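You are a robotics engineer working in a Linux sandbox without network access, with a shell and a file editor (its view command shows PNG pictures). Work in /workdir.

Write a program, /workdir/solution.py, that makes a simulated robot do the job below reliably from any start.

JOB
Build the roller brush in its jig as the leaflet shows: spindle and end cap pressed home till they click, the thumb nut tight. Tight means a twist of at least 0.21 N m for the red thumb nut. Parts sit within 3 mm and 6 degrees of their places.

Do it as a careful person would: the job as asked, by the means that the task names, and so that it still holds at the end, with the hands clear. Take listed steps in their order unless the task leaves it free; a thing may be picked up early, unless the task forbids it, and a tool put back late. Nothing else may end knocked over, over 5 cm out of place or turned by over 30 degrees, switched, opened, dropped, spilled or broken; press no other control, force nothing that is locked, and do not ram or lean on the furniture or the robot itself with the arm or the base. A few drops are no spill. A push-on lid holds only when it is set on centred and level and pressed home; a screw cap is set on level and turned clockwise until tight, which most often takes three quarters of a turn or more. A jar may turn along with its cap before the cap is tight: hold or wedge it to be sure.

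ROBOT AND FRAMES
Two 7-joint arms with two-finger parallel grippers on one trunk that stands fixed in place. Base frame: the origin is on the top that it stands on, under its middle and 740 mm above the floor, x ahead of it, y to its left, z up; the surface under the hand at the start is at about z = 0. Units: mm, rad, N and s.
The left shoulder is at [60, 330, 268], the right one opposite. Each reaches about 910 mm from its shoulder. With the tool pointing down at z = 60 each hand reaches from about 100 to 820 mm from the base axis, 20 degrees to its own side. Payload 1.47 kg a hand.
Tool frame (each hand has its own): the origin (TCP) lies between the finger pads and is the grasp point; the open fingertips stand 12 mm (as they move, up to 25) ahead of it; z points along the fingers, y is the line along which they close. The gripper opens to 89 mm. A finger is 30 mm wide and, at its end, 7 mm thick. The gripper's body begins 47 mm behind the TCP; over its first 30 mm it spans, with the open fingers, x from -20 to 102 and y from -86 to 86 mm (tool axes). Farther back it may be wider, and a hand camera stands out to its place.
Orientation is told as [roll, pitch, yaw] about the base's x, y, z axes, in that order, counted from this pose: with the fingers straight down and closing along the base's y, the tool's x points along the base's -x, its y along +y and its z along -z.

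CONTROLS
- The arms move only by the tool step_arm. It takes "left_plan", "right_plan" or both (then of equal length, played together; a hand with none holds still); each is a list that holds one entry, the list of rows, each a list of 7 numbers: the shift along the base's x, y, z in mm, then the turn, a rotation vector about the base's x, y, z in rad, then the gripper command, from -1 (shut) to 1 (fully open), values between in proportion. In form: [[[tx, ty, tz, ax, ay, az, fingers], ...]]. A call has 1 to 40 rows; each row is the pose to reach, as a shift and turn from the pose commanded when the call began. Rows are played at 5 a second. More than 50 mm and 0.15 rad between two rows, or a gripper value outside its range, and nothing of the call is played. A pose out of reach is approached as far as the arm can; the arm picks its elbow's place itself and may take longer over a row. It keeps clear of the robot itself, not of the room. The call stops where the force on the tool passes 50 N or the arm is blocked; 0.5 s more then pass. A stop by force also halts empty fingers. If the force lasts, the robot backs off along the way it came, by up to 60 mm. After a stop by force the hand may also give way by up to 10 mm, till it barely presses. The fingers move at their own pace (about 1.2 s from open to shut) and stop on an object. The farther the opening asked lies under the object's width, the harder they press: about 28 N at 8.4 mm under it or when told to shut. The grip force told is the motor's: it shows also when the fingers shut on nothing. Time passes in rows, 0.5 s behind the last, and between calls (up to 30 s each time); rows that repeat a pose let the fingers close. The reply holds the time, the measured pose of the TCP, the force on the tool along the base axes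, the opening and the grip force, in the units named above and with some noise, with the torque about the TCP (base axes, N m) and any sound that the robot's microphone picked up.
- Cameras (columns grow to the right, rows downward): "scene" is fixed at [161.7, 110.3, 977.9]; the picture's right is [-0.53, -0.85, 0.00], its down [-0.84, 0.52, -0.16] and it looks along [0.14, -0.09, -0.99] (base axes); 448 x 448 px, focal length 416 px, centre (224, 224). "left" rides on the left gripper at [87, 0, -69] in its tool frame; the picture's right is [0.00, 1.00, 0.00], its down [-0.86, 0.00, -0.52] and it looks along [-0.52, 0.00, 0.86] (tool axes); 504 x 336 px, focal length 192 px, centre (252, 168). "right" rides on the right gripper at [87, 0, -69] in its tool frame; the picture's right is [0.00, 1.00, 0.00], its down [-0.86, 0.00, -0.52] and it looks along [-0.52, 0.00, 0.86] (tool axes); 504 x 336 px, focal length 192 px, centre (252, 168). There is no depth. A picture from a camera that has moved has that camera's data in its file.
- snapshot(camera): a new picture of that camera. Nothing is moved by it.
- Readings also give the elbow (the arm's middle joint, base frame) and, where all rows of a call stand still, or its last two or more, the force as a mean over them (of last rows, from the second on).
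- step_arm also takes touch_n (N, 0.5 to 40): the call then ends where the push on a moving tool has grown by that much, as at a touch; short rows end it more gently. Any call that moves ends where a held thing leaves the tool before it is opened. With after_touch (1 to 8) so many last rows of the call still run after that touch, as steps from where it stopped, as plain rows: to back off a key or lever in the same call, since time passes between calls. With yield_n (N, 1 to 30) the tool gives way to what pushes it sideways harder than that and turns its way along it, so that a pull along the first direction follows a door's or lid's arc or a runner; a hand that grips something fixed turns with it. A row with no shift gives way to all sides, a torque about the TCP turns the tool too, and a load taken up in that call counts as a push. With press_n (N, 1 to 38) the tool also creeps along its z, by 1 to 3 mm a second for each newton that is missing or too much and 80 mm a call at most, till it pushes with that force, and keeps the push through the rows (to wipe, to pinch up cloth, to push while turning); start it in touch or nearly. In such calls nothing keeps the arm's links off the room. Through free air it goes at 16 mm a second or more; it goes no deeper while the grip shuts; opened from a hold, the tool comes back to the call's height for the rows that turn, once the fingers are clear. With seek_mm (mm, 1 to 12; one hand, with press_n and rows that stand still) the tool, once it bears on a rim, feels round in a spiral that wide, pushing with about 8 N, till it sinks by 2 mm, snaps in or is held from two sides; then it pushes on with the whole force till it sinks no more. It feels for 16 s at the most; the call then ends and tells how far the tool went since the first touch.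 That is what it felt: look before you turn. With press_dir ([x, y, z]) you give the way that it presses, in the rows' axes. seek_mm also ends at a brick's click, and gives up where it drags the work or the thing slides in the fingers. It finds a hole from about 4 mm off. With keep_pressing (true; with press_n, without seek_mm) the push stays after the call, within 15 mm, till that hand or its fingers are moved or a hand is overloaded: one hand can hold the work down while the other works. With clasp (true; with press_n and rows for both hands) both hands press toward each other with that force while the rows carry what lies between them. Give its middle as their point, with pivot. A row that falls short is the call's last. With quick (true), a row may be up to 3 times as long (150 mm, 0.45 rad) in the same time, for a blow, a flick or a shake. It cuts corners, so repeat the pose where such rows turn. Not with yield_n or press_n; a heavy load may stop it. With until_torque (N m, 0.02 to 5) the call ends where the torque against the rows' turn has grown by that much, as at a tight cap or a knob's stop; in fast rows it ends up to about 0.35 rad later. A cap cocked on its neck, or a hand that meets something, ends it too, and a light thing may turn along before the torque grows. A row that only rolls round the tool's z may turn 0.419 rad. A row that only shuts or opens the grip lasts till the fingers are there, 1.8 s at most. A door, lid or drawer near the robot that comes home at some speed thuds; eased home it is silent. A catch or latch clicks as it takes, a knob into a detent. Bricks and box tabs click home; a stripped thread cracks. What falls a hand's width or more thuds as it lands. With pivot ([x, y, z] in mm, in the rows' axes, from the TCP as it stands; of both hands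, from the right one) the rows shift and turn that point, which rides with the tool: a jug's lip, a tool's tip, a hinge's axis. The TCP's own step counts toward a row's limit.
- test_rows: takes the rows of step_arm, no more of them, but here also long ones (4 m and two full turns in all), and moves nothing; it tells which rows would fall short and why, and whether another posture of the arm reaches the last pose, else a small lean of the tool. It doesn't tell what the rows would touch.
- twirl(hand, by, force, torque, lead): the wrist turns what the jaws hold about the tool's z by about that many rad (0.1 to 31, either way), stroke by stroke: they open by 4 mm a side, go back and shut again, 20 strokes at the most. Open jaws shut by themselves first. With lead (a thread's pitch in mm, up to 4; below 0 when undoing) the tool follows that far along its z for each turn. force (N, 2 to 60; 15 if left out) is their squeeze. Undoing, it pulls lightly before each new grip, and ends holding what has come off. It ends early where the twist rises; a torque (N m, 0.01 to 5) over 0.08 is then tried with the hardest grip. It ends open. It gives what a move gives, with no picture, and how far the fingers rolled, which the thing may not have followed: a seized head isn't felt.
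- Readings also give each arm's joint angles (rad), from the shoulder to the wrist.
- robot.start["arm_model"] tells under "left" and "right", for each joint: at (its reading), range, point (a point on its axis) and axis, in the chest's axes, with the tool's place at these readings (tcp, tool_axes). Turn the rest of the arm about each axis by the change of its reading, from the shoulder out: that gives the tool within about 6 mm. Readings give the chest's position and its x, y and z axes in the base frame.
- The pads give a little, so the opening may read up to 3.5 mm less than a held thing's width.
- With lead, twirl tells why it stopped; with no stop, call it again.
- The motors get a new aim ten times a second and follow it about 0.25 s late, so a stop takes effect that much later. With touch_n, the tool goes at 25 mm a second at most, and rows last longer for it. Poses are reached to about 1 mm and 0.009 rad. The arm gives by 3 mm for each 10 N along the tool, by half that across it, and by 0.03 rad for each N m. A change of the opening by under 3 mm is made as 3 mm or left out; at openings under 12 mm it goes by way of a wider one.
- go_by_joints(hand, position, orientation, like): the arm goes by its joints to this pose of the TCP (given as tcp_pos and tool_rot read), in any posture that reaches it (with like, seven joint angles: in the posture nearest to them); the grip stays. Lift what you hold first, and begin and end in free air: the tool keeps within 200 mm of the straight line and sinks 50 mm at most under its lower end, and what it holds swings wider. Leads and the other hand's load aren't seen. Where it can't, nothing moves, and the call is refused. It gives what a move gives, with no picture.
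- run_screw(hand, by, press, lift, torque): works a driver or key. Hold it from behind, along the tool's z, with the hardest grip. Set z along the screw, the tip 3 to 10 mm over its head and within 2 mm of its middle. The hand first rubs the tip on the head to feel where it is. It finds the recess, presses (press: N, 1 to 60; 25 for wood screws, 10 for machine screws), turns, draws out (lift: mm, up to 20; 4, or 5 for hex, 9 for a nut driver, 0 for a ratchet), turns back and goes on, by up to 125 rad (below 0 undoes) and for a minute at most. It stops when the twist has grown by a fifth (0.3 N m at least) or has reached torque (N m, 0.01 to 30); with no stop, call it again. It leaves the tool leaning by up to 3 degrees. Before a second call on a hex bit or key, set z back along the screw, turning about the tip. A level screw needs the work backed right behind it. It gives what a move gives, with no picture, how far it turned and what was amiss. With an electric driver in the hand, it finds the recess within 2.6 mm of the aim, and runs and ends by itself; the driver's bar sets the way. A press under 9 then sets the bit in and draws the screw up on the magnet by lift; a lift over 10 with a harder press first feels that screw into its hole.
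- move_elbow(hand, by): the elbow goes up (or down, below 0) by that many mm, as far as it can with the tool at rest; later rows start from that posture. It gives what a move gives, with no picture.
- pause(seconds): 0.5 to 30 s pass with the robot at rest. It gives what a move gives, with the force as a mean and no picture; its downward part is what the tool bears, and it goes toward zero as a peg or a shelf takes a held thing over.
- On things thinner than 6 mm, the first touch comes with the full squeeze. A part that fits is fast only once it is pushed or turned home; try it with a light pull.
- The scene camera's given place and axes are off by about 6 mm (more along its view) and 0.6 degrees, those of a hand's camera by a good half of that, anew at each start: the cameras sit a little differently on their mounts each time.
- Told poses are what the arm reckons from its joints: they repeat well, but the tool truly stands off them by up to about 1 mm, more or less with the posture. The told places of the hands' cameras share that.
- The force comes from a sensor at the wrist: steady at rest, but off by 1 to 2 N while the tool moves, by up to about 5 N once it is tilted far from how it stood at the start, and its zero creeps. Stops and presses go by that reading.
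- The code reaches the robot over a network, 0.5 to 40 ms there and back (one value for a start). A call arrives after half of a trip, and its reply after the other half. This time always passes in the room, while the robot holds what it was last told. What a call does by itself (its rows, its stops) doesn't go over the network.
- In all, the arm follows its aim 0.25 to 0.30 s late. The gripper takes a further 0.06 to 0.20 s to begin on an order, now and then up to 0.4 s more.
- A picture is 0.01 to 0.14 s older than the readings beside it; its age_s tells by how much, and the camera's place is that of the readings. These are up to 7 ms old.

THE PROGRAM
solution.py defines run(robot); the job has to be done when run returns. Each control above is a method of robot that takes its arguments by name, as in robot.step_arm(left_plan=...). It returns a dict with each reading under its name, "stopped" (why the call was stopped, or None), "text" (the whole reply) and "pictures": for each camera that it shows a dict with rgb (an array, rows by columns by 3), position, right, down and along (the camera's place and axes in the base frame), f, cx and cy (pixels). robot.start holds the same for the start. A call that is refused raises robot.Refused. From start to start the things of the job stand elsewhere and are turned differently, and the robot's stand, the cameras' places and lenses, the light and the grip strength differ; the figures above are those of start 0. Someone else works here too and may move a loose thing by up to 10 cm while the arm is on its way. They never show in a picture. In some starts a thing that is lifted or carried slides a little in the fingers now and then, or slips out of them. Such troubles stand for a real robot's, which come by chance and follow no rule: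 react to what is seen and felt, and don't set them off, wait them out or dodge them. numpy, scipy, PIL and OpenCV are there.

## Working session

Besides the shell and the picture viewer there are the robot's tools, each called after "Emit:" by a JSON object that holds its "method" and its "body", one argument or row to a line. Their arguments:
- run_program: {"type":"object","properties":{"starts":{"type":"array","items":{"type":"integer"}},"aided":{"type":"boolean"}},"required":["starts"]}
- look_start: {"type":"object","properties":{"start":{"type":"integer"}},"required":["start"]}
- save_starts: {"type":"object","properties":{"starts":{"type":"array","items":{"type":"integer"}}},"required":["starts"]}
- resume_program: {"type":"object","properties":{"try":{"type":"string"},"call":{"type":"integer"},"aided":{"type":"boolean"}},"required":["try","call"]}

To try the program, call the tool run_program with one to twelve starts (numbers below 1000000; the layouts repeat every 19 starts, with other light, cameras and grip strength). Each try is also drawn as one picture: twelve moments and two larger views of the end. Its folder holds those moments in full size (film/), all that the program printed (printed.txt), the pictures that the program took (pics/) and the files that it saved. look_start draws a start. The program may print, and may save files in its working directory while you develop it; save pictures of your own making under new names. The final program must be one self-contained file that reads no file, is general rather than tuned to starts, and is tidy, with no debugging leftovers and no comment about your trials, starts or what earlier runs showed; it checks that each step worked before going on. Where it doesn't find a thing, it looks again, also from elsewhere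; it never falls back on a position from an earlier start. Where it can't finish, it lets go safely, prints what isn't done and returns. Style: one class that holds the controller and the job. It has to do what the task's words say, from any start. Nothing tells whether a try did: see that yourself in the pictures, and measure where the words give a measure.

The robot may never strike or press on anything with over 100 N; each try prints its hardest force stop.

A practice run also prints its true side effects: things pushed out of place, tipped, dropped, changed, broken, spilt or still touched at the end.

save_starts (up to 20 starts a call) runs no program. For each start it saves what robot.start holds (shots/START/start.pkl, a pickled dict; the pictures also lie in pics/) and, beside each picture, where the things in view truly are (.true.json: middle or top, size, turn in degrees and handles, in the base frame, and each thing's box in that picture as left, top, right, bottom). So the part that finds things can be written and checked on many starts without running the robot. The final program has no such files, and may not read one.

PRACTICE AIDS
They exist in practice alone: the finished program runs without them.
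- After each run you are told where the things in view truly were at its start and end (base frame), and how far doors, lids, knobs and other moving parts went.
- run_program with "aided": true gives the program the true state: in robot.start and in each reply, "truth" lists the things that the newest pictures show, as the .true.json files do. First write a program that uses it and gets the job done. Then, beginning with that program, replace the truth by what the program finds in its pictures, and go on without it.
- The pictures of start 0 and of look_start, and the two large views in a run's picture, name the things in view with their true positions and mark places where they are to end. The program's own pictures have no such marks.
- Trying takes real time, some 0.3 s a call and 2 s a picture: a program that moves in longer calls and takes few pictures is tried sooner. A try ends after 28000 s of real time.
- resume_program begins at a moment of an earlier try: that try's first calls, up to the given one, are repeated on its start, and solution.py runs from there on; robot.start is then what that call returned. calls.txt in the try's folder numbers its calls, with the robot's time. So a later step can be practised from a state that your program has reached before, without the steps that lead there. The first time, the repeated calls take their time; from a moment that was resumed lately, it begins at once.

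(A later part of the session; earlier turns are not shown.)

Emit:
{"method": "run_program", "body": {
  "starts": [38,39,40,41,44,45,46,47,50,51,52,56],
  "aided": true
}}

```text
start 38: the program ran to its end; ended at 773 s after 398 calls; force stops 1, the hardest at 66 N; side effects: none; picture: runs/024_start38/film.png
truly, at the start (base frame, mm): guard disc middle [509.0, 32.0, 4.0], turned -91.0 degrees; green bristle ring middle [210.0, -161.0, 10.0], turned 121.0 degrees; brush spacer middle [122.0, 50.0, 5.0], turned 31.0 degrees; blue bristle ring middle [432.0, -9.0, 10.0], turned 158.0 degrees; brush spacer middle [226.0, -298.0, 5.0], turned 105.0 degrees; orange fin ring middle [118.0, 208.0, 10.0], turned -170.0 degrees; brush spacer middle [267.0, 118.0, 5.0], turned -105.0 degrees; blue bristle ring middle [427.0, 127.0, 10.0], turned 174.0 degrees; brush spacer middle [510.0, -108.0, 5.0], turned -174.0 degrees; green bristle ring middle [320.0, 286.0, 10.0], turned 32.0 degrees; guard disc middle [274.0, 17.0, 4.0], turned 4.0 degrees; ball bearing middle [381.0, -149.0, 40.0], turned -103.0 degrees; brush spindle middle [367.0, -207.0, 112.0], turned -103.0 degrees; red thumb nut middle [270.0, -84.0, 6.0], turned 127.0 degrees; black end cap middle [131.0, -209.0, 10.0], turned 52.0 degrees; dip tube middle [408.0, -350.0, 71.0], turned -90.0 degrees
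truly, at the end (base frame, mm): guard disc middle [360.0, 10.0, 187.0], turned -110.0 degrees; green bristle ring middle [360.0, 10.0, 53.0], turned 143.0 degrees; brush spacer middle [360.0, 10.0, 128.0], turned 58.0 degrees; blue bristle ring middle [360.0, 10.0, 83.0], turned 152.0 degrees; brush spacer middle [360.0, 10.0, 158.0], turned 163.0 degrees; orange fin ring middle [360.0, 10.0, 113.0], turned -155.0 degrees; brush spacer middle [360.0, 11.0, 68.0], turned -110.0 degrees; blue bristle ring middle [360.0, 10.0, 143.0], turned 148.0 degrees; brush spacer middle [360.0, 11.0, 98.0], turned -120.0 degrees; green bristle ring middle [360.0, 10.0, 173.0], turned 27.0 degrees; guard disc middle [360.0, 10.0, 39.0], turned 8.0 degrees; red thumb nut middle [360.0, 10.0, 197.0], turned 103.0 degrees; black end cap middle [360.0, 10.0, 215.0], turned 42.0 degrees; dip tube middle [408.0, -350.0, 71.0], turned -90.0 degrees; blue bottle middle [340.0, -440.0, 61.0], turned -90.0 degrees; green bottle middle [420.0, -440.0, 61.0], turned -90.0 degrees
DONE

start 39: the program ran to its end; ended at 682 s after 366 calls; force stops 0; side effects: none; picture: runs/024_start39/film.png
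truly, at the start (base frame, mm): guard disc middle [269.0, 216.0, 4.0], turned 66.0 degrees; brush spacer middle [445.0, -161.0, 5.0], turned 17.0 degrees; blue bristle ring middle [184.0, 312.0, 10.0], turned -96.0 degrees; brush spacer middle [155.0, 224.0, 5.0], turned 139.0 degrees; orange fin ring middle [396.0, 195.0, 10.0], turned -1.0 degrees; brush spacer middle [233.0, 36.0, 5.0], turned -124.0 degrees; blue bristle ring middle [391.0, 401.0, 10.0], turned 94.0 degrees; brush spacer middle [264.0, -81.0, 5.0], turned -117.0 degrees; green bristle ring middle [303.0, 372.0, 10.0], turned -11.0 degrees; guard disc middle [416.0, 54.0, 4.0], turned 47.0 degrees; ball bearing middle [353.0, -33.0, 40.0], turned -92.0 degrees; brush spindle middle [350.0, -93.0, 112.0], turned -92.0 degrees; black end cap middle [205.0, -51.0, 10.0], turned 79.0 degrees; roller brush leaflet middle [600.0, 32.0, 133.0], turned -93.0 degrees; spindle block middle [351.0, -68.0, 21.0], turned -92.0 degrees; dip tube middle [415.0, -250.0, 71.0], turned -90.0 degrees
truly, at the end (base frame, mm): guard disc middle [310.0, 110.0, 39.0], turned 66.0 degrees; green bristle ring middle [310.0, 110.0, 173.0], turned -30.0 degrees; brush spacer middle [310.0, 110.0, 158.0], turned 79.0 degrees; blue bristle ring middle [310.0, 110.0, 83.0], turned -85.0 degrees; brush spacer middle [310.0, 110.0, 98.0], turned -148.0 degrees; orange fin ring middle [310.0, 110.0, 113.0], turned 30.0 degrees; brush spacer middle [309.0, 110.0, 68.0], turned -119.0 degrees; blue bristle ring middle [310.0, 110.0, 143.0], turned 94.0 degrees; brush spacer middle [310.0, 110.0, 128.0], turned -105.0 degrees; green bristle ring middle [310.0, 110.0, 53.0], turned -29.0 degrees; guard disc middle [310.0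, 110.0, 187.0], turned 40.0 degrees; ball bearing middle [310.0, 110.0, 206.0], turned -93.0 degrees; brush spindle middle [310.0, 110.0, 114.0], turned -90.0 degrees; red thumb nut middle [310.0, 110.0, 197.0], turned -20.0 degrees; black end cap middle [310.0, 110.0, 215.0], turned 67.0 degrees; blue bottle middle [290.0, -340.0, 61.0], turned -90.0 degrees
DONE

start 40: the program ran to its end; ended at 489 s after 307 calls; force stops 2, the hardest at 51 N; side effects: none; picture: runs/024_start40/film.png
truly, at the start (base frame, mm): guard disc middle [263.0, 64.0, 4.0], turned -144.0 degrees; green bristle ring middle [321.0, 282.0, 10.0], turned 74.0 degrees; brush spacer middle [290.0, -90.0, 5.0], turned 62.0 degrees; blue bristle ring middle [326.0, 168.0, 10.0], turned 40.0 degrees; brush spacer middle [168.0, -21.0, 5.0], turned 152.0 degrees; orange fin ring middle [417.0, 168.0, 10.0], turned 68.0 degrees; brush spacer middle [287.0, -277.0, 5.0], turned 132.0 degrees; blue bristle ring middle [106.0, 178.0, 10.0], turned -112.0 degrees; brush spacer middle [356.0, -123.0, 5.0], turned -136.0 degrees; green bristle ring middle [446.0, 274.0, 10.0], turned 74.0 degrees; guard disc middle [483.0, 12.0, 4.0], turned 72.0 degrees; ball bearing middle [430.0, -178.0, 40.0], turned -90.0 degrees; brush spindle middle [430.0, -238.0, 112.0], turned -90.0 degrees; red thumb nut middle [463.0, -63.0, 6.0], turned -54.0 degrees; black end cap middle [258.0, -187.0, 10.0], turned -27.0 degrees; dip tube middle [465.0, -350.0, 71.0], turned -90.0 degrees
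truly, at the end (base frame, mm): guard disc middle [263.0, 64.0, 4.0], turned -144.0 degrees; green bristle ring middle [321.0, 282.0, 10.0], turned 74.0 degrees; brush spacer middle [290.0, -90.0, 5.0], turned 62.0 degrees; blue bristle ring middle [326.0, 168.0, 10.0], turned 40.0 degrees; brush spacer middle [168.0, -21.0, 5.0], turned 152.0 degrees; orange fin ring middle [417.0, 168.0, 10.0], turned 68.0 degrees; brush spacer middle [287.0, -277.0, 5.0], turned 132.0 degrees; blue bristle ring middle [106.0, 178.0, 10.0], turned -112.0 degrees; brush spacer middle [356.0, -123.0, 5.0], turned -136.0 degrees; green bristle ring middle [446.0, 274.0, 10.0], turned 74.0 degrees; guard disc middle [483.0, 12.0, 4.0], turned 72.0 degrees; ball bearing middle [430.0, -178.0, 40.0], turned -90.0 degrees; brush spindle middle [429.0, -238.0, 112.0], turned -70.0 degrees; red thumb nut middle [463.0, -63.0, 6.0], turned -54.0 degrees; black end cap middle [258.0, -187.0, 10.0], turned -27.0 degrees; dip tube middle [408.0, -350.0, 71.0], turned -90.0 degrees
Setback: the spindle didn't click.
Setback: the fingers didn't close on the spindle.
Setback: the fingers didn't close on the spindle.
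Setback: the fingers didn't close on the spindle.
Setback: the fingers didn't close on the spindle.
Setback: the fingers didn't close on the spindle.
GAVE UP spindle

start 41: the program ran to its end; ended at 697 s after 374 calls; force stops 0; side effects: none; picture: runs/024_start41/film.png
truly, at the start (base frame, mm): guard disc middle [107.0, 189.0, 4.0], turned 105.0 degrees; green bristle ring middle [247.0, 484.0, 10.0], turned -125.0 degrees; brush spacer middle [220.0, 25.0, 5.0], turned 15.0 degrees; blue bristle ring middle [421.0, 303.0, 10.0], turned 52.0 degrees; brush spacer middle [438.0, 135.0, 5.0], turned -152.0 degrees; orange fin ring middle [514.0, 315.0, 10.0], turned 17.0 degrees; brush spacer middle [419.0, 193.0, 5.0], turned 153.0 degrees; blue bristle ring middle [513.0, 181.0, 10.0], turned -137.0 degrees; brush spacer middle [335.0, 315.0, 5.0], turned -166.0 degrees; green bristle ring middle [329.0, 443.0, 10.0], turned -98.0 degrees; guard disc middle [517.0, 73.0, 4.0], turned 87.0 degrees; ball bearing middle [455.0, -16.0, 40.0], turned -79.0 degrees; brush spindle middle [466.0, -75.0, 112.0], turned -79.0 degrees; red thumb nut middle [340.0, -54.0, 6.0], turned 121.0 degrees; black end cap middle [282.0, 57.0, 10.0], turned 1.0 degrees; spindle block middle [462.0, -50.0, 21.0], turned -79.0 degrees
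truly, at the end (base frame, mm): guard disc middle [360.0, 160.0, 187.0], turned 121.0 degrees; green bristle ring middle [360.0, 160.0, 173.0], turned -151.0 degrees; brush spacer middle [360.0, 160.0, 158.0], turned 38.0 degrees; blue bristle ring middle [360.0, 160.0, 143.0], turned 28.0 degrees; brush spacer middle [360.0, 160.0, 68.0], turned -139.0 degrees; orange fin ring middle [360.0, 160.0, 113.0], turned 29.0 degrees; brush spacer middle [360.0, 160.0, 98.0], turned 156.0 degrees; blue bristle ring middle [360.0, 160.0, 83.0], turned -96.0 degrees; brush spacer middle [360.0, 160.0, 128.0], turned -164.0 degrees; green bristle ring middle [360.0, 160.0, 53.0], turned -90.0 degrees; guard disc middle [360.0, 160.0, 39.0], turned 76.0 degrees; red thumb nut middle [360.0, 160.0, 197.0], turned 64.0 degrees; black end cap middle [360.0, 160.0, 215.0], turned 2.0 degrees; blue neck ring middle [255.0, -404.0, 5.0], turned -90.0 degrees; blue bottle middle [340.0, -290.0, 61.0], turned -90.0 degrees; green bottle middle [420.0, -290.0, 61.0], turned -90.0 degrees
DONE

start 44: the program ran to its end; ended at 637 s after 346 calls; force stops 0; side effects: none; picture: runs/024_start44/film.png
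truly, at the start (base frame, mm): guard disc middle [453.0, 392.0, 4.0], turned -74.0 degrees; green bristle ring middle [317.0, -4.0, 10.0], turned -34.0 degrees; brush spacer middle [416.0, 58.0, 5.0], turned 162.0 degrees; blue bristle ring middle [331.0, 327.0, 10.0], turned -3.0 degrees; brush spacer middle [335.0, -111.0, 5.0], turned -5.0 degrees; orange fin ring middle [253.0, 344.0, 10.0], turned -83.0 degrees; brush spacer middle [251.0, -194.0, 5.0], turned 163.0 degrees; blue bristle ring middle [334.0, 243.0, 10.0], turned 4.0 degrees; brush spacer middle [168.0, -19.0, 5.0], turned -120.0 degrees; green bristle ring middle [426.0, 287.0, 10.0], turned -34.0 degrees; guard disc middle [429.0, 155.0, 4.0], turned 54.0 degrees; ball bearing middle [478.0, -57.0, 40.0], turned -90.0 degrees; brush spindle middle [478.0, -117.0, 112.0], turned -90.0 degrees; red thumb nut middle [396.0, -47.0, 6.0], turned 85.0 degrees; black end cap middle [484.0, 78.0, 10.0], turned 34.0 degrees; roller brush leaflet middle [645.0, 78.0, 133.0], turned -87.0 degrees
truly, at the end (base frame, mm): guard disc middle [360.0, 110.0, 187.0], turned -73.0 degrees; green bristle ring middle [360.0, 110.0, 53.0], turned -29.0 degrees; brush spacer middle [360.0, 111.0, 68.0], turned 159.0 degrees; blue bristle ring middle [360.0, 110.0, 143.0], turned -30.0 degrees; brush spacer middle [360.0, 110.0, 98.0], turned 2.0 degrees; orange fin ring middle [360.0, 110.0, 113.0], turned 31.0 degrees; brush spacer middle [360.0, 111.0, 158.0], turned -174.0 degrees; blue bristle ring middle [360.0, 110.0, 83.0], turned 28.0 degrees; brush spacer middle [360.0, 110.0, 128.0], turned -123.0 degrees; green bristle ring middle [360.0, 110.0, 173.0], turned -29.0 degrees; guard disc middle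 [360.0, 110.0, 39.0], turned 79.0 degrees; red thumb nut middle [360.0, 110.0, 197.0], turned 51.0 degrees; black end cap middle [360.0, 110.0, 215.0], turned 38.0 degrees; blue bottle middle [340.0, -340.0, 61.0], turned -90.0 degrees; green bottle middle [420.0, -340.0, 61.0], turned -90.0 degrees; blue neck ring middle [255.0, -454.0, 5.0], turned -90.0 degrees
DONE

start 45: the program ran to its end; ended at 756 s after 425 calls; force stops 0; side effects: none; picture: runs/024_start45/film.png
truly, at the start (base frame, mm): guard disc middle [347.0, 385.0, 4.0], turned -115.0 degrees; green bristle ring middle [201.0, 36.0, 10.0], turned -105.0 degrees; brush spacer middle [164.0, 281.0, 5.0], turned -104.0 degrees; blue bristle ring middle [482.0, 445.0, 10.0], turned -55.0 degrees; brush spacer middle [417.0, -13.0, 5.0], turned 45.0 degrees; orange fin ring middle [392.0, 160.0, 10.0], turned -30.0 degrees; brush spacer middle [223.0, 151.0, 5.0], turned -68.0 degrees; blue bristle ring middle [255.0, 226.0, 10.0], turned 172.0 degrees; green bristle ring middle [254.0, 309.0, 10.0], turned -109.0 degrees; guard disc middle [316.0, -10.0, 4.0], turned 116.0 degrees; ball bearing middle [409.0, -81.0, 40.0], turned -85.0 degrees; brush spindle middle [414.0, -141.0, 112.0], turned -85.0 degrees; red thumb nut middle [75.0, 3.0, 6.0], turned -176.0 degrees; black end cap middle [533.0, -158.0, 10.0], turned 54.0 degrees; roller brush leaflet middle [598.0, 114.0, 133.0], turned -88.0 degrees; spindle block middle [412.0, -116.0, 21.0], turned -85.0 degrees
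truly, at the end (base frame, mm): guard disc middle [310.0, 110.0, 187.0], turned -117.0 degrees; green bristle ring middle [310.0, 110.0, 53.0], turned -91.0 degrees; brush spacer middle [310.0, 110.0, 158.0], turned 163.0 degrees; blue bristle ring middle [310.0, 110.0, 143.0], turned -25.0 degrees; brush spacer middle [310.0, 110.0, 98.0], turned 45.0 degrees; orange fin ring middle [310.0, 110.0, 113.0], turned -31.0 degrees; brush spacer middle [310.0, 110.0, 68.0], turned -110.0 degrees; blue bristle ring middle [310.0, 110.0, 83.0], turned 147.0 degrees; brush spacer middle [310.0, 111.0, 128.0], turned -149.0 degrees; green bristle ring middle [310.0, 110.0, 173.0], turned -90.0 degrees; guard disc middle [310.0, 110.0, 39.0], turned 114.0 degrees; brush spindle middle [310.0, 110.0, 114.0], turned -90.0 degrees; red thumb nut middle [310.0, 110.0, 197.0], turned 50.0 degrees; black end cap middle [310.0, 110.0, 215.0], turned 170.0 degrees; green bottle middle [370.0, -340.0, 61.0], turned -90.0 degrees; blue bottle middle [290.0, -340.0, 61.0], turned -90.0 degrees
DONE

start 46: the program ran to its end; ended at 664 s after 352 calls; force stops 0; side effects: none; picture: runs/024_start46/film.png
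truly, at the start (base frame, mm): guard disc middle [443.0, 387.0, 4.0], turned 178.0 degrees; blue bristle ring middle [253.0, 220.0, 10.0], turned 80.0 degrees; brush spacer middle [381.0, 21.0, 5.0], turned 70.0 degrees; orange fin ring middle [338.0, 95.0, 10.0], turned -90.0 degrees; brush spacer middle [423.0, 169.0, 5.0], turned -32.0 degrees; blue bristle ring middle [125.0, 242.0, 10.0], turned -26.0 degrees; brush spacer middle [237.0, 58.0, 5.0], turned 119.0 degrees; green bristle ring middle [304.0, 351.0, 10.0], turned 87.0 degrees; guard disc middle [499.0, 228.0, 4.0], turned -78.0 degrees; ball bearing middle [480.0, 52.0, 40.0], turned -83.0 degrees; brush spindle middle [488.0, -8.0, 112.0], turned -83.0 degrees; red thumb nut middle [513.0, 127.0, 6.0], turned 54.0 degrees; black end cap middle [420.0, 269.0, 10.0], turned 151.0 degrees; dip tube middle [465.0, -150.0, 71.0], turned -90.0 degrees; dip tube middle [408.0, -150.0, 71.0], turned -90.0 degrees; dip tube middle [522.0, -150.0, 71.0], turned -90.0 degrees
truly, at the end (base frame, mm): guard disc middle [360.0, 211.0, 187.0], turned 179.0 degrees; green bristle ring middle [360.0, 210.0, 173.0], turned -150.0 degrees; brush spacer middle [360.0, 210.0, 158.0], turned -114.0 degrees; blue bristle ring middle [360.0, 210.0, 83.0], turned 90.0 degrees; brush spacer middle [360.0, 210.0, 98.0], turned 76.0 degrees; orange fin ring middle [360.0, 210.0, 113.0], turned -93.0 degrees; brush spacer middle [360.0, 210.0, 68.0], turned -1.0 degrees; blue bristle ring middle [360.0, 210.0, 143.0], turned -30.0 degrees; brush spacer middle [360.0, 210.0, 128.0], turned 150.0 degrees; green bristle ring middle [360.0, 210.0, 53.0], turned 83.0 degrees; guard disc middle [360.0, 210.0, 39.0], turned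 -66.0 degrees; red thumb nut middle [360.0, 210.0, 197.0], turned 37.0 degrees; black end cap middle [360.0, 210.0, 215.0], turned 127.0 degrees; blue neck ring middle [255.0, -354.0, 5.0], turned -90.0 degrees; blue bottle middle [340.0, -240.0, 61.0], turned -90.0 degrees; peg board middle [410.0, -695.0, 26.0], turned -90.0 degrees
DONE

start 47: the program ran to its end; ended at 725 s after 383 calls; force stops 1, the hardest at 55 N; side effects: none; picture: runs/024_start47/film.png
truly, at the start (base frame, mm): guard disc middle [321.0, 521.0, 4.0], turned 153.0 degrees; brush spacer middle [417.0, 79.0, 5.0], turned -146.0 degrees; brush spacer middle [32.0, 148.0, 5.0], turned 180.0 degrees; orange fin ring middle [340.0, 434.0, 10.0], turned 173.0 degrees; brush spacer middle [283.0, -126.0, 5.0], turned 152.0 degrees; blue bristle ring middle [342.0, 174.0, 10.0], turned -5.0 degrees; brush spacer middle [150.0, 41.0, 5.0], turned -90.0 degrees; green bristle ring middle [320.0, 276.0, 10.0], turned -150.0 degrees; guard disc middle [202.0, -85.0, 4.0], turned -159.0 degrees; ball bearing middle [370.0, -5.0, 40.0], turned -90.0 degrees; brush spindle middle [370.0, -65.0, 112.0], turned -90.0 degrees; red thumb nut middle [273.0, -24.0, 6.0], turned 134.0 degrees; black end cap middle [212.0, 25.0, 10.0], turned -180.0 degrees; dip tube middle [422.0, -200.0, 71.0], turned -90.0 degrees; dip tube middle [365.0, -200.0, 71.0], turned -90.0 degrees; yellow bottle middle [400.0, -290.0, 61.0], turned -90.0 degrees
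truly, at the end (base frame, mm): guard disc middle [260.0, 160.0, 187.0], turned 152.0 degrees; green bristle ring middle [260.0, 160.0, 173.0], turned -90.0 degrees; blue bristle ring middle [260.0, 160.0, 143.0], turned 149.0 degrees; orange fin ring middle [260.0, 160.0, 113.0], turned 151.0 degrees; blue bristle ring middle [260.0, 160.0, 83.0], turned -34.0 degrees; green bristle ring middle [260.0, 160.0, 53.0], turned -150.0 degrees; guard disc middle [260.0, 160.0, 39.0], turned -140.0 degrees; red thumb nut middle [260.0, 160.0, 197.0], turned 83.0 degrees; black end cap middle [260.0, 160.0, 215.0], turned -166.0 degrees; sprayer leaflet middle [569.0, -500.0, 133.0], turned -90.0 degrees; green bottle middle [320.0, -290.0, 61.0], turned -90.0 degrees; yellow bottle middle [400.0, -290.0, 61.0], turned -90.0 degrees; dip tube middle [308.0, -200.0, 71.0], turned -90.0 degrees; dip tube middle [365.0, -200.0, 71.0], turned -90.0 degrees; blue neck ring middle [155.0, -404.0, 5.0], turned -90.0 degrees; dip tube middle [422.0, -200.0, 71.0], turned -90.0 degrees
DONE

start 50: the program ran to its end; ended at 727 s after 390 calls; force stops 0; side effects: none; picture: runs/024_start50/film.png
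truly, at the start (base frame, mm): guard disc middle [520.0, 240.0, 4.0], turned -173.0 degrees; green bristle ring middle [442.0, 131.0, 10.0], turned -48.0 degrees; brush spacer middle [288.0, -205.0, 5.0], turned -36.0 degrees; blue bristle ring middle [296.0, 56.0, 10.0], turned 4.0 degrees; brush spacer middle [146.0, -268.0, 5.0], turned -175.0 degrees; orange fin ring middle [246.0, 195.0, 10.0], turned 170.0 degrees; brush spacer middle [163.0, -17.0, 5.0], turned -148.0 degrees; blue bristle ring middle [251.0, -38.0, 10.0], turned 105.0 degrees; brush spacer middle [347.0, -232.0, 5.0], turned -65.0 degrees; green bristle ring middle [479.0, -65.0, 10.0], turned -1.0 degrees; guard disc middle [470.0, 32.0, 4.0], turned 59.0 degrees; ball bearing middle [470.0, -155.0, 40.0], turned -90.0 degrees; brush spindle middle [470.0, -215.0, 112.0], turned -90.0 degrees; red thumb nut middle [195.0, -194.0, 6.0], turned 25.0 degrees; black end cap middle [187.0, 52.0, 10.0], turned 99.0 degrees; dip tube middle [408.0, -350.0, 71.0], turned -90.0 degrees
truly, at the end (base frame, mm): guard disc middle [360.0, 10.0, 187.0], turned -173.0 degrees; green bristle ring middle [360.0, 10.0, 173.0], turned -31.0 degrees; brush spacer middle [360.0, 10.0, 128.0], turned -12.0 degrees; blue bristle ring middle [360.0, 10.0, 83.0], turned 27.0 degrees; brush spacer middle [360.0, 10.0, 158.0], turned -143.0 degrees; orange fin ring middle [360.0, 10.0, 113.0], turned 152.0 degrees; brush spacer middle [360.0, 10.0, 68.0], turned 166.0 degrees; blue bristle ring middle [360.0, 10.0, 143.0], turned 91.0 degrees; brush spacer middle [360.0, 10.0, 98.0], turned -70.0 degrees; green bristle ring middle [360.0, 10.0, 53.0], turned -29.0 degrees; guard disc middle [360.0, 10.0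, 39.0], turned 56.0 degrees; ball bearing middle [360.0, 10.0, 206.0], turned -90.0 degrees; brush spindle middle [360.0, 10.0, 114.0], turned -90.0 degrees; red thumb nut middle [360.0, 10.0, 197.0], turned -19.0 degrees; black end cap middle [360.0, 10.0, 215.0], turned 98.0 degrees; dip tube middle [408.0, -350.0, 71.0], turned -90.0 degrees
Setback: the fingers didn't close on the spacer.
DONE

start 51: the program ran to its end; ended at 713 s after 378 calls; force stops 0; side effects: none; picture: runs/024_start51/film.png
truly, at the start (base frame, mm): guard disc middle [442.0, 136.0, 4.0], turned -135.0 degrees; brush spacer middle [425.0, -233.0, 5.0], turned 87.0 degrees; blue bristle ring middle [306.0, 145.0, 10.0], turned 8.0 degrees; brush spacer middle [233.0, -30.0, 5.0], turned -4.0 degrees; orange fin ring middle [351.0, 51.0, 10.0], turned 146.0 degrees; brush spacer middle [480.0, 5.0, 5.0], turned 84.0 degrees; blue bristle ring middle [209.0, -200.0, 10.0], turned -3.0 degrees; green bristle ring middle [272.0, 300.0, 10.0], turned -51.0 degrees; guard disc middle [316.0, -146.0, 4.0], turned 158.0 degrees; ball bearing middle [409.0, -77.0, 40.0], turned -70.0 degrees; brush spindle middle [429.0, -133.0, 112.0], turned -70.0 degrees; red thumb nut middle [181.0, -342.0, 6.0], turned -150.0 degrees; black end cap middle [443.0, -322.0, 10.0], turned 109.0 degrees; roller brush leaflet middle [620.0, -37.0, 133.0], turned -90.0 degrees; spindle block middle [421.0, -110.0, 21.0], turned -70.0 degrees; dip tube middle [472.0, -400.0, 71.0], turned -90.0 degrees
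truly, at the end (base frame, mm): guard disc middle [310.0, -40.0, 187.0], turned -136.0 degrees; green bristle ring middle [310.0, -40.0, 53.0], turned -90.0 degrees; brush spacer middle [310.0, -40.0, 128.0], turned 90.0 degrees; blue bristle ring middle [310.0, -40.0, 83.0], turned 30.0 degrees; brush spacer middle [310.0, -40.0, 68.0], turned 0.0 degrees; orange fin ring middle [310.0, -40.0, 113.0], turned 147.0 degrees; brush spacer middle [310.0, -40.0, 98.0], turned 61.0 degrees; blue bristle ring middle [310.0, -40.0, 143.0], turned 24.0 degrees; brush spacer middle [310.0, -40.0, 158.0], turned 99.0 degrees; green bristle ring middle [310.0, -40.0, 173.0], turned -31.0 degrees; guard disc middle [311.0, -40.0, 39.0], turned 155.0 degrees; ball bearing middle [310.0, -40.0, 206.0], turned -71.0 degrees; brush spindle middle [310.0, -40.0, 114.0], turned -91.0 degrees; red thumb nut middle [310.0, -40.0, 197.0], turned -131.0 degrees; black end cap middle [310.0, -40.0, 215.0], turned 111.0 degrees; dip tube middle [358.0, -400.0, 71.0], turned -90.0 degrees
DONE

start 52: the program ran to its end; ended at 678 s after 516 calls; force stops 0; side effects: none; picture: runs/024_start52/film.png
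truly, at the start (base frame, mm): guard disc middle [143.0, 619.0, 4.0], turned -66.0 degrees; green bristle ring middle [173.0, 439.0, 10.0], turned -109.0 degrees; blue bristle ring middle [385.0, 421.0, 10.0], turned 134.0 degrees; brush spacer middle [476.0, 275.0, 5.0], turned 102.0 degrees; orange fin ring middle [269.0, 496.0, 10.0], turned 81.0 degrees; brush spacer middle [231.0, 206.0, 5.0], turned 20.0 degrees; blue bristle ring middle [481.0, 382.0, 10.0], turned -69.0 degrees; brush spacer middle [493.0, 211.0, 5.0], turned 106.0 degrees; green bristle ring middle [551.0, 604.0, 10.0], turned -111.0 degrees; guard disc middle [429.0, 577.0, 4.0], turned 109.0 degrees; ball bearing middle [361.0, 109.0, 40.0], turned -103.0 degrees; brush spindle middle [348.0, 50.0, 112.0], turned -103.0 degrees; red thumb nut middle [182.0, 212.0, 6.0], turned -2.0 degrees; black end cap middle [261.0, 342.0, 10.0], turned 24.0 degrees; dip tube middle [465.0, -50.0, 71.0], turned -90.0 degrees; dip tube middle [408.0, -50.0, 71.0], turned -90.0 degrees
truly, at the end (base frame, mm): guard disc middle [143.0, 619.0, 4.0], turned -66.0 degrees; green bristle ring middle [360.0, 310.0, 53.0], turned -88.0 degrees; brush spacer middle [135.0, 143.0, 5.0], turned -64.0 degrees; blue bristle ring middle [360.0, 310.0, 83.0], turned 150.0 degrees; brush spacer middle [360.0, 311.0, 68.0], turned 88.0 degrees; orange fin ring middle [360.0, 310.0, 113.0], turned 86.0 degrees; brush spacer middle [360.0, 311.0, 128.0], turned 148.0 degrees; blue bristle ring middle [360.0, 310.0, 143.0], turned -148.0 degrees; brush spacer middle [360.0, 310.0, 98.0], turned 117.0 degrees; green bristle ring middle [551.0, 604.0, 10.0], turned -111.0 degrees; guard disc middle [360.0, 310.0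, 39.0], turned 102.0 degrees; ball bearing middle [361.0, 109.0, 40.0], turned -102.0 degrees; brush spindle middle [360.0, 310.0, 114.0], turned -90.0 degrees; red thumb nut middle [182.0, 212.0, 6.0], turned -2.0 degrees; black end cap middle [269.0, 355.0, 10.0], turned 29.0 degrees; peg board middle [410.0, -595.0, 26.0], turned -90.0 degrees
Setback: the spacer slipped out of the fingers.
Setback: the fingers didn't close on the spacer.
Setback: the fingers didn't close on the spacer.
Setback: the fingers didn't close on the spacer.
Setback: the fingers didn't close on the spacer.
Setback: the fingers didn't close on the spacer.
Setback: the fingers didn't close on the spacer.
Setback: the fingers didn't close on the spacer.
GAVE UP spacer

start 56: the program ran to its end; ended at 675 s after 350 calls; force stops 0; side effects: none; picture: runs/024_start56/film.png
truly, at the start (base frame, mm): guard disc middle [281.0, 257.0, 4.0], turned 5.0 degrees; green bristle ring middle [142.0, 238.0, 10.0], turned 172.0 degrees; brush spacer middle [231.0, 99.0, 5.0], turned 111.0 degrees; blue bristle ring middle [282.0, 475.0, 10.0], turned -100.0 degrees; brush spacer middle [143.0, 171.0, 5.0], turned -9.0 degrees; orange fin ring middle [414.0, 188.0, 10.0], turned -77.0 degrees; brush spacer middle [436.0, -24.0, 5.0], turned 50.0 degrees; blue bristle ring middle [539.0, 388.0, 10.0], turned 151.0 degrees; brush spacer middle [186.0, -132.0, 5.0], turned 52.0 degrees; green bristle ring middle [451.0, 286.0, 10.0], turned -125.0 degrees; guard disc middle [202.0, 13.0, 4.0], turned 118.0 degrees; ball bearing middle [354.0, -108.0, 40.0], turned -90.0 degrees; brush spindle middle [354.0, -168.0, 112.0], turned -90.0 degrees; red thumb nut middle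 [405.0, 65.0, 6.0], turned -2.0 degrees; black end cap middle [233.0, 166.0, 10.0], turned 93.0 degrees; roller brush leaflet middle [619.0, 110.0, 133.0], turned -90.0 degrees
truly, at the end (base frame, mm): guard disc middle [310.0, 111.0, 187.0], turned 4.0 degrees; green bristle ring middle [310.0, 110.0, 53.0], turned -148.0 degrees; brush spacer middle [310.0, 110.0, 68.0], turned 118.0 degrees; blue bristle ring middle [310.0, 110.0, 143.0], turned -90.0 degrees; brush spacer middle [310.0, 110.0, 98.0], turned 1.0 degrees; orange fin ring middle [310.0, 110.0, 113.0], turned -90.0 degrees; brush spacer middle [310.0, 110.0, 128.0], turned 55.0 degrees; blue bristle ring middle [310.0, 110.0, 83.0], turned 151.0 degrees; brush spacer middle [310.0, 110.0, 158.0], turned 77.0 degrees; green bristle ring middle [310.0, 110.0, 173.0], turned -90.0 degrees; guard disc middle [310.0, 110.0, 39.0], turned 121.0 degrees; ball bearing middle [310.0, 110.0, 206.0], turned -91.0 degrees; brush spindle middle [310.0, 110.0, 114.0], turned -90.0 degrees; red thumb nut middle [310.0, 110.0, 197.0], turned -48.0 degrees; black end cap middle [310.0, 110.0, 215.0], turned 93.0 degrees; blue bottle middle [290.0, -340.0, 61.0], turned -90.0 degrees
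DONE
```

```bash
cd /workdir; grep -v -E " (test|map|spots|ELBOW) " runs/024_start40/log.txt | sed -n '22,70p' | cut -c1-230 | sed 's/stopped stopped in row.*row.s line*/STOP/'; grep -E "calibrated|fingers" runs/024_start40/log.txt | cut -c1-130
```

```text
  90.3 fit [360.76  10.07] off [ 0.41 -0.01] r 5.92 yaw 30.3 score 1.15 res 0.048
  90.3 fit [360.45  10.13] off [0.06 0.08] r 5.92 yaw 30.5 score 1.14 res 0.050
  90.3 fit [360.34   9.98] off [-0.06 -0.06] r 5.96 yaw 30.0 score 1.14 res 0.062
  90.3 fit [360.65  10.06] off [0.25 0.01] r 5.91 yaw 30.3 score 1.15 res 0.049
  90.3 calibrated left [360.395  10.046  -0.519] [ 1.9192 -2.1122 -7.4553  0.003   0.0046  0.0028] [-0.5 -0.3  0.5  0.4  0.5 -0.  -0.5  0.3 -0.1 -0.7 -0.2  0.4 -0.1  0.7  0.4 -1.4 -0.3  0.2 -0.7  0.4  0.6  0.3 -0.1]
 100.3 plan right [ 432.   -237.    178.1    -1.05    0.  ] turn 1.3 room -10.9 cost 36.0
 103.6 fit [ 429.78 -238.45] off [-2.22 -1.45] r 12.76 yaw 0.0 score 0.32 res 0.043
 106.8 fit [ 429.66 -238.09] off [-0.12  0.36] r 12.84 yaw 60.0 score 0.41 res 0.029
 108.1 gripped spindle 12.0 [  0.16   0.06 171.5 ] [ 429.1  -238.6   177.5    -1.04    0.  ]
 114.0 STOP [374.1  18.7 229.9] [-0.2, 0.3, 0.3] [-0.04, -0.01, 0.01]
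 114.0 foot [373.55263865  18.9608547   58.3994079 ] 12.0
 114.7 aim [-14.75  -8.43]
 115.5 aim [-0.8  -0.43]
 116.2 aim [ 0.8  -0.03]
 116.9 aim [-0.4  -0.73]
 117.7 aim [-0.    0.37]
 119.6 STOP [359.3  10.2 229.7] [0.0, 0.6, -0.2] [-0.09, -0.04, 0.01]
 119.6 lowered spindle [359.4  10.9  29.8] 5 [0.0, 0.6, -0.2]
 136.8 seek [361.889329    10.95418353  27.70286929] None False
 138.2 aim [-1.57  1.42]
 139.0 aim [ 0.38 -0.18]
 140.0 STOP [359.2  10.4 227.6] [0.0, 0.0, 0.4] [-0.06, -0.06, 0.01]
 140.0 lowered spindle [360.   11.   27.7] 5 [0.0, 0.0, 0.4]
 157.1 seek [360.1754088   11.29629707  25.90890867] None False
 158.6 aim [0.11 0.24]
 159.7 STOP [360.9   8.5 225.5] [-0.2, 0.4, 0.4] [-0.05, -0.02, 0.01]
 159.7 lowered spindle [360.1   9.8  25.6] 5 [-0.2, 0.4, 0.4]
 176.8 seek [361.06569215   9.41375945  23.80499652] None False
 178.3 aim [-0.66  2.25]
 179.0 aim [0.86 0.01]
 179.7 aim [-0.46  0.15]
 180.8 STOP [361.8   9.4 223.5] [-0.3, 0.3, 0.1] [-0.06, 0.0, 0.0]
 180.8 lowered spindle [362.1  10.2  23.6] 5 [-0.3, 0.3, 0.1]
 197.9 seek [362.80306755   9.97767374  21.7001136 ] None False
 199.6 aim [-2.26  1.78]
 200.3 aim [ 0.42 -0.16]
 201.3 STOP [360.9  10.1 221.3] [-0.3, 0.2, 0.1] [-0.06, -0.05, 0.0]
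 201.3 lowered spindle [359.8  10.2  21.4] 5 [-0.3, 0.2, 0.1]
 218.4 seek [360.96337182  11.0428842   20.00499652] None False
 220.1 aim [-0.62  0.89]
 220.8 aim [-0.14  0.7 ]
 221.6 aim [0.21 0.13]
 222.6 STOP [360.8  10.6 219.6] [-0.1, 0.3, 0.4] [-0.02, -0.01, 0.01]
 222.6 lowered spindle [359.7  11.2  19.7] 5 [-0.1, 0.3, 0.4]
 239.7 seek [360.99256004  11.93032785  18.31096469] None False
 241.6 aim [-0.66  1.58]
 242.3 aim [-0.21  0.14]
 243.4 STOP [360.9  10.7 217.9] [0.0, 0.1, 0.6] [-0.04, -0.06, 0.0]
 243.4 lowered spindle [360.4  10.4  18. ] 5 [0.0, 0.1, 0.6]
  15.9 fingers left [ 2.4 -2.4 -6.4  0.   0.   0. ]
  27.1 fingers right [-0.2  2.6 -2.4  0.   0.   0. ]
  61.0 calibrated right [359.67   10.052  -0.523] [-0.2483  2.1654 -2.4158  0.0015  0.0023 -0.0012] [ 0.3 -0.1 -0.9  0.9  0.5 -0.5
  90.3 calibrated left [360.395  10.046  -0.519] [ 1.9192 -2.1122 -7.4553  0.003   0.0046  0.0028] [-0.5 -0.3  0.5  0.4  0.5 -0.  
 316.1 SETBACK the fingers didn't close on the spindle
 359.1 SETBACK the fingers didn't close on the spindle
 400.8 SETBACK the fingers didn't close on the spindle
 441.1 SETBACK the fingers didn't close on the spindle
 482.8 SETBACK the fingers didn't close on the spindle
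```

```bash
cd /workdir; grep -v -E " (test|map|ELBOW|aim) " runs/024_start52/log.txt | grep -v -E "spots (green|blue|orange|nut|disc|cap)" | grep -B8 -A45 -m1 "slipped" | cut -c1-200
```

```text
 196.6 lowered blue [360.5 310.2 155.2] 155.30326345603405 [0.6, 0.0, -0.2]
 197.7 released blue [360.9 309.6 181.9] []
 199.2 shows blue 73 0.94
 199.2 plan left [230.   205.    26.9    0.36   0.  ] turn 1.0 room 14.5 cost -2.5
 203.9 spots spacer [(0.93, [232.0, 205.0])]
 203.9 fit [230.59 205.1 ] off [-1.91  0.1 ] r 7.38 yaw 60.0 score 0.84 res 0.212
 207.9 gripped spacer 29.9 [-0.01 -0.02 26.9 ] [230.5  205.    26.9    0.37  -0.  ]
 210.1 stopped stopped in row 10 (left hand): the held thing left the tool; the commanded pose is now the measured one [308.6 267.5 289.7] [0.8, 0.1, 0.0] [0.0, 0.12, 0.0]
 210.1 SETBACK the spacer slipped out of the fingers
 210.1 TEXT .1 | right_joint angles: [-0.197, -0.569, -0.264, 2.218, -0.143, 1.477, -2.353] | right_elbow: [-55.1, -321.1, 542.2] | left joints allow a turn about the tool's z of: [2.618, -4.887] | ch
 237.0 spots spacer [(0.94, [135.0, 142.0]), (0.93, [492.0, 210.0]), (0.81, [238.0, 332.0]), (0.48, [350.0, -235.0]), (0.47, [398.0, -218.0])]
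 245.8 plan left [236.82 331.97  30.95   0.66   0.45] turn 0.7 room 5.4 cost 7.8
 248.5 spots spacer [(0.75, [238.0, 330.0])]
 248.5 fit [237.14 330.56] off [-0.36  0.56] r 7.73 yaw 60.0 score 0.74 res 0.170
 252.5 gripped spacer 29.3 [-13.91  -0.71  27.93] [236.2  330.8   31.2    0.66   0.44]
 252.5 plan left [309.95 419.14  30.95   1.52   0.45] turn 1.2 room 19.5 cost 4.9
 252.5 aside [310. 420.   0.]
 258.8 stopped stopped in row 1 (left hand): the force on the tool changed by as much as was asked; the commanded pose now lies on the row's line [310.9 420.   31.2] [0.1, 0.3, 0.6] [-0.05, 0.02, 0.0]
 260.6 released spacer [309.6 420.8  31. ] []
 261.7 plan left [310.   420.    26.9    1.34   0.  ] turn 1.0 room 21.0 cost -3.9
 264.9 spots spacer [(0.91, [312.0, 422.0])]
 264.9 fit [310.75 420.18] off [-1.75 -2.32] r 7.36 yaw 0.0 score 0.84 res 0.099
 268.9 gripped spacer 18.3 [-0.2  -0.41 26.9 ] [310.2  420.1   26.9    1.34   0.  ]
 271.4 SETBACK the fingers didn't close on the spacer
 271.4 TEXT , -1.198] | right_ft_force: [0.1, -0.3, 0.3] | right_torque: [0.04, 0.0, 0.01] | right_grip_width: 88.7 | right_grasp_force: 0.0 | right_joint angles: [-0.129, -0.578, -0.318, 2.215, -0.16
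 296.9 spots spacer [(0.94, [245.0, 450.0]), (0.93, [492.0, 210.0]), (0.92, [135.0, 142.0]), (0.6, [400.0, -215.0]), (0.49, [460.0, -480.0])]
 305.2 plan left [492.95 210.83  30.59   1.08  -0.36] turn 1.3 room 11.5 cost 6.5
 309.2 spots spacer [(0.93, [495.0, 212.0])]
 309.2 fit [493.32 211.17] off [-1.68 -1.33] r 7.04 yaw 0.0 score 0.84 res 0.123
 313.0 gripped spacer 28.7 [11.57  0.25 28.35] [494.   211.9   30.6    1.08  -0.36]
 313.0 plan left [450.14 220.94  30.59   1.42  -0.36] turn 1.7 room 12.2 cost 6.0
 313.0 aside [450. 220.   0.]
 319.3 released spacer [450.1 220.9  29.1] []
 320.4 plan left [450.  220.   26.9   0.9   0. ] turn 1.2 room 25.4 cost -4.0
 323.8 spots spacer [(0.93, [452.0, 220.0])]
 323.8 fit [450.18 219.28] off [-2.32 -0.72] r 7.39 yaw 60.0 score 0.86 res 0.141
 327.8 gripped spacer 28.7 [-0.35 -0.3  26.1 ] [449.8 219.2  26.1   0.9   0. ]
 330.5 inspect spacer -0.75 28.7
 335.4 stopped stopped in row 2 (left hand): the force on the tool changed by as much as was asked; the commanded pose now lies on the row's line [361.1 310.1 211.7] [0.6, 0.3, -0.2] [-0.04, 0.1, -0.0
 335.4 lowered spacer [361.4 310.6 185.6] 154.9011953035034 [0.6, 0.3, -0.2]
 338.2 stopped stopped in row 1 (left hand): the force on the tool changed by as much as was asked; the commanded pose now lies on the row's line [360.9 310.  210.5] [0.1, 0.4, 0.1] [-0.05, 0.07, 0.0]
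 338.2 lowered spacer [361.2 310.5 184.4] 154.9011953035034 [0.1, 0.4, 0.1]
 344.7 stopped stopped in row 1 (left hand): the force on the tool changed by as much as was asked; the commanded pose now lies on the row's line [359.5 309.2 200.8] [-1.7, 0.8, -0.6] [-0.03, 0.15, 0.
 344.7 lowered spacer [359.8 309.7 174.7] 154.9011953035034 [-1.7, 0.8, -0.6]
 348.5 lowered spacer [359.9 309.8 155.6] 154.9011953035034 [-4.8, -0.9, 2.9]
 350.1 released spacer [359.5 309.3 181.7] []
 351.6 shows spacer 93 0.91
 351.6 plan left [267.5  495.    26.4    1.67   0.  ] turn 1.0 room 12.6 cost -3.9
 354.7 fit [270.01 495.51] off [0.01 0.51] r 5.96 yaw 20.8 score 1.09 res 0.068
 358.5 gripped orange 50.8 [-0.69  0.28 26.  ] [270.3  494.9   26.     1.67   0.  ]
 361.8 inspect orange 0.5 50.8
 361.8 fit [360.94 309.87] off [0.04 0.28] r 5.97 yaw 21.1 score 1.06 res 0.056
 365.6 stopped stopped in row 2 (left hand): the force on the tool changed by as much as was asked; the commanded pose now lies on the row's line [360.7 309.4 210.4] [-0.2, -0.5, -0.2] [-0.03, 0.09, 0
 365.6 lowered orange [360.5 310.1 184.4] 155.00182433621347 [-0.2, -0.5, -0.2]
```

```bash
cd /workdir; grep -v -E " (test|map|ELBOW|aim) " runs/024_start52/log.txt | grep -v -E "spots (green|blue|orange|nut|disc|cap)" | tail -42 | grep -v TEXT| cut -c1-170; ls runs/024_start40/film
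```

```text
 415.0 released blue [361.1 310.5 181.2] []
 416.5 shows blue 133 0.98
 416.5 plan left [135.   142.5   26.9   -0.02   0.  ] turn 1.2 room 22.4 cost -2.1
 424.2 spots spacer [(0.94, [135.0, 142.0])]
 424.2 fit [134.43 142.2 ] off [-0.57 -0.3 ] r 7.22 yaw 0.0 score 0.91 res 0.100
 428.1 gripped spacer 18.3 [ 0.58  0.79 49.1 ] [134.9  141.4   49.1   -0.02  -0.  ]
 430.3 SETBACK the fingers didn't close on the spacer
 459.7 spots spacer [(0.92, [135.0, 142.0]), (0.58, [400.0, -218.0]), (0.47, [465.0, -482.0]), (0.46, [352.0, -228.0]), (0.44, [468.0, -235.0])]
 469.2 plan left [135.   142.5   26.9   -0.02   0.  ] turn 1.2 room 22.4 cost -1.6
 472.9 spots spacer [(0.92, [138.0, 142.0])]
 472.9 fit [134.69 141.87] off [-2.81 -0.63] r 7.15 yaw 0.0 score 0.87 res 0.121
 476.9 gripped spacer 18.0 [-0.6  -0.51 55.3 ] [134.1  142.5   55.3   -0.01   0.  ]
 478.9 SETBACK the fingers didn't close on the spacer
 508.4 spots spacer [(0.93, [135.0, 142.0]), (0.45, [345.0, -235.0]), (0.45, [470.0, -480.0]), (0.43, [458.0, -238.0]), (0.43, [400.0, -215.0])]
 517.6 plan left [135.   142.5   26.9   -0.02   0.  ] turn 1.2 room 22.4 cost -1.6
 521.4 spots spacer [(0.92, [138.0, 142.0])]
 521.4 fit [134.76 141.86] off [-2.74 -0.64] r 7.42 yaw 0.0 score 0.86 res 0.098
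 525.4 gripped spacer 18.3 [-0.27 -0.54 50.7 ] [134.5  142.4   50.7   -0.02   0.  ]
 527.6 SETBACK the fingers didn't close on the spacer
 557.0 spots spacer [(0.94, [135.0, 142.0]), (0.49, [350.0, -235.0]), (0.45, [398.0, -215.0]), (0.44, [248.0, 758.0]), (0.42, [348.0, -488.0])]
 565.9 plan left [135.   142.5   26.9   -0.02   0.  ] turn 1.2 room 23.2 cost -1.6
 569.6 spots spacer [(0.91, [138.0, 142.0])]
 569.6 fit [134.81 141.33] off [-2.69 -1.17] r 7.34 yaw 60.0 score 0.89 res 0.106
 573.0 gripped spacer 18.0 [ 0.76  0.83 54.4 ] [135.4  140.6   54.4   -0.01  -0.  ]
 575.0 SETBACK the fingers didn't close on the spacer
 605.1 spots spacer [(0.92, [135.0, 140.0]), (0.52, [400.0, -215.0]), (0.5, [460.0, -480.0]), (0.46, [352.0, -235.0]), (0.44, [458.0, -242.0])]
 613.7 plan left [135.   140.    26.9   -0.02   0.  ] turn 1.2 room 24.8 cost -1.7
 617.6 spots spacer [(0.91, [138.0, 142.0])]
 617.6 fit [134.44 141.81] off [-3.06 -0.69] r 7.45 yaw 60.0 score 0.89 res 0.128
 620.8 gripped spacer 18.0 [-0.06  0.62 53.5 ] [134.2  141.2   53.5   -0.03  -0.  ]
 623.0 SETBACK the fingers didn't close on the spacer
 651.2 spots spacer [(0.92, [135.0, 140.0]), (0.64, [400.0, -218.0]), (0.47, [352.0, -228.0]), (0.47, [465.0, -232.0]), (0.44, [465.0, -480.0])]
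 660.0 plan left [135.   140.    26.9   -0.02   0.  ] turn 1.2 room 24.8 cost -1.7
 664.0 spots spacer [(0.92, [138.0, 142.0])]
 664.0 fit [134.68 142.17] off [-2.82 -0.33] r 7.30 yaw 60.0 score 0.90 res 0.132
 667.4 gripped spacer 18.3 [ 0.12  0.08 55.4 ] [134.8  142.2   55.4   -0.02   0.  ]
 669.4 SETBACK the fingers didn't close on the spacer
00_0s.png
01_20s.png
02_50s.png
03_67s.png
04_85s.png
05_107s.png
06_177s.png
07_240s.png
08_287s.png
09_342s.png
10_424s.png
11_489s.png
```

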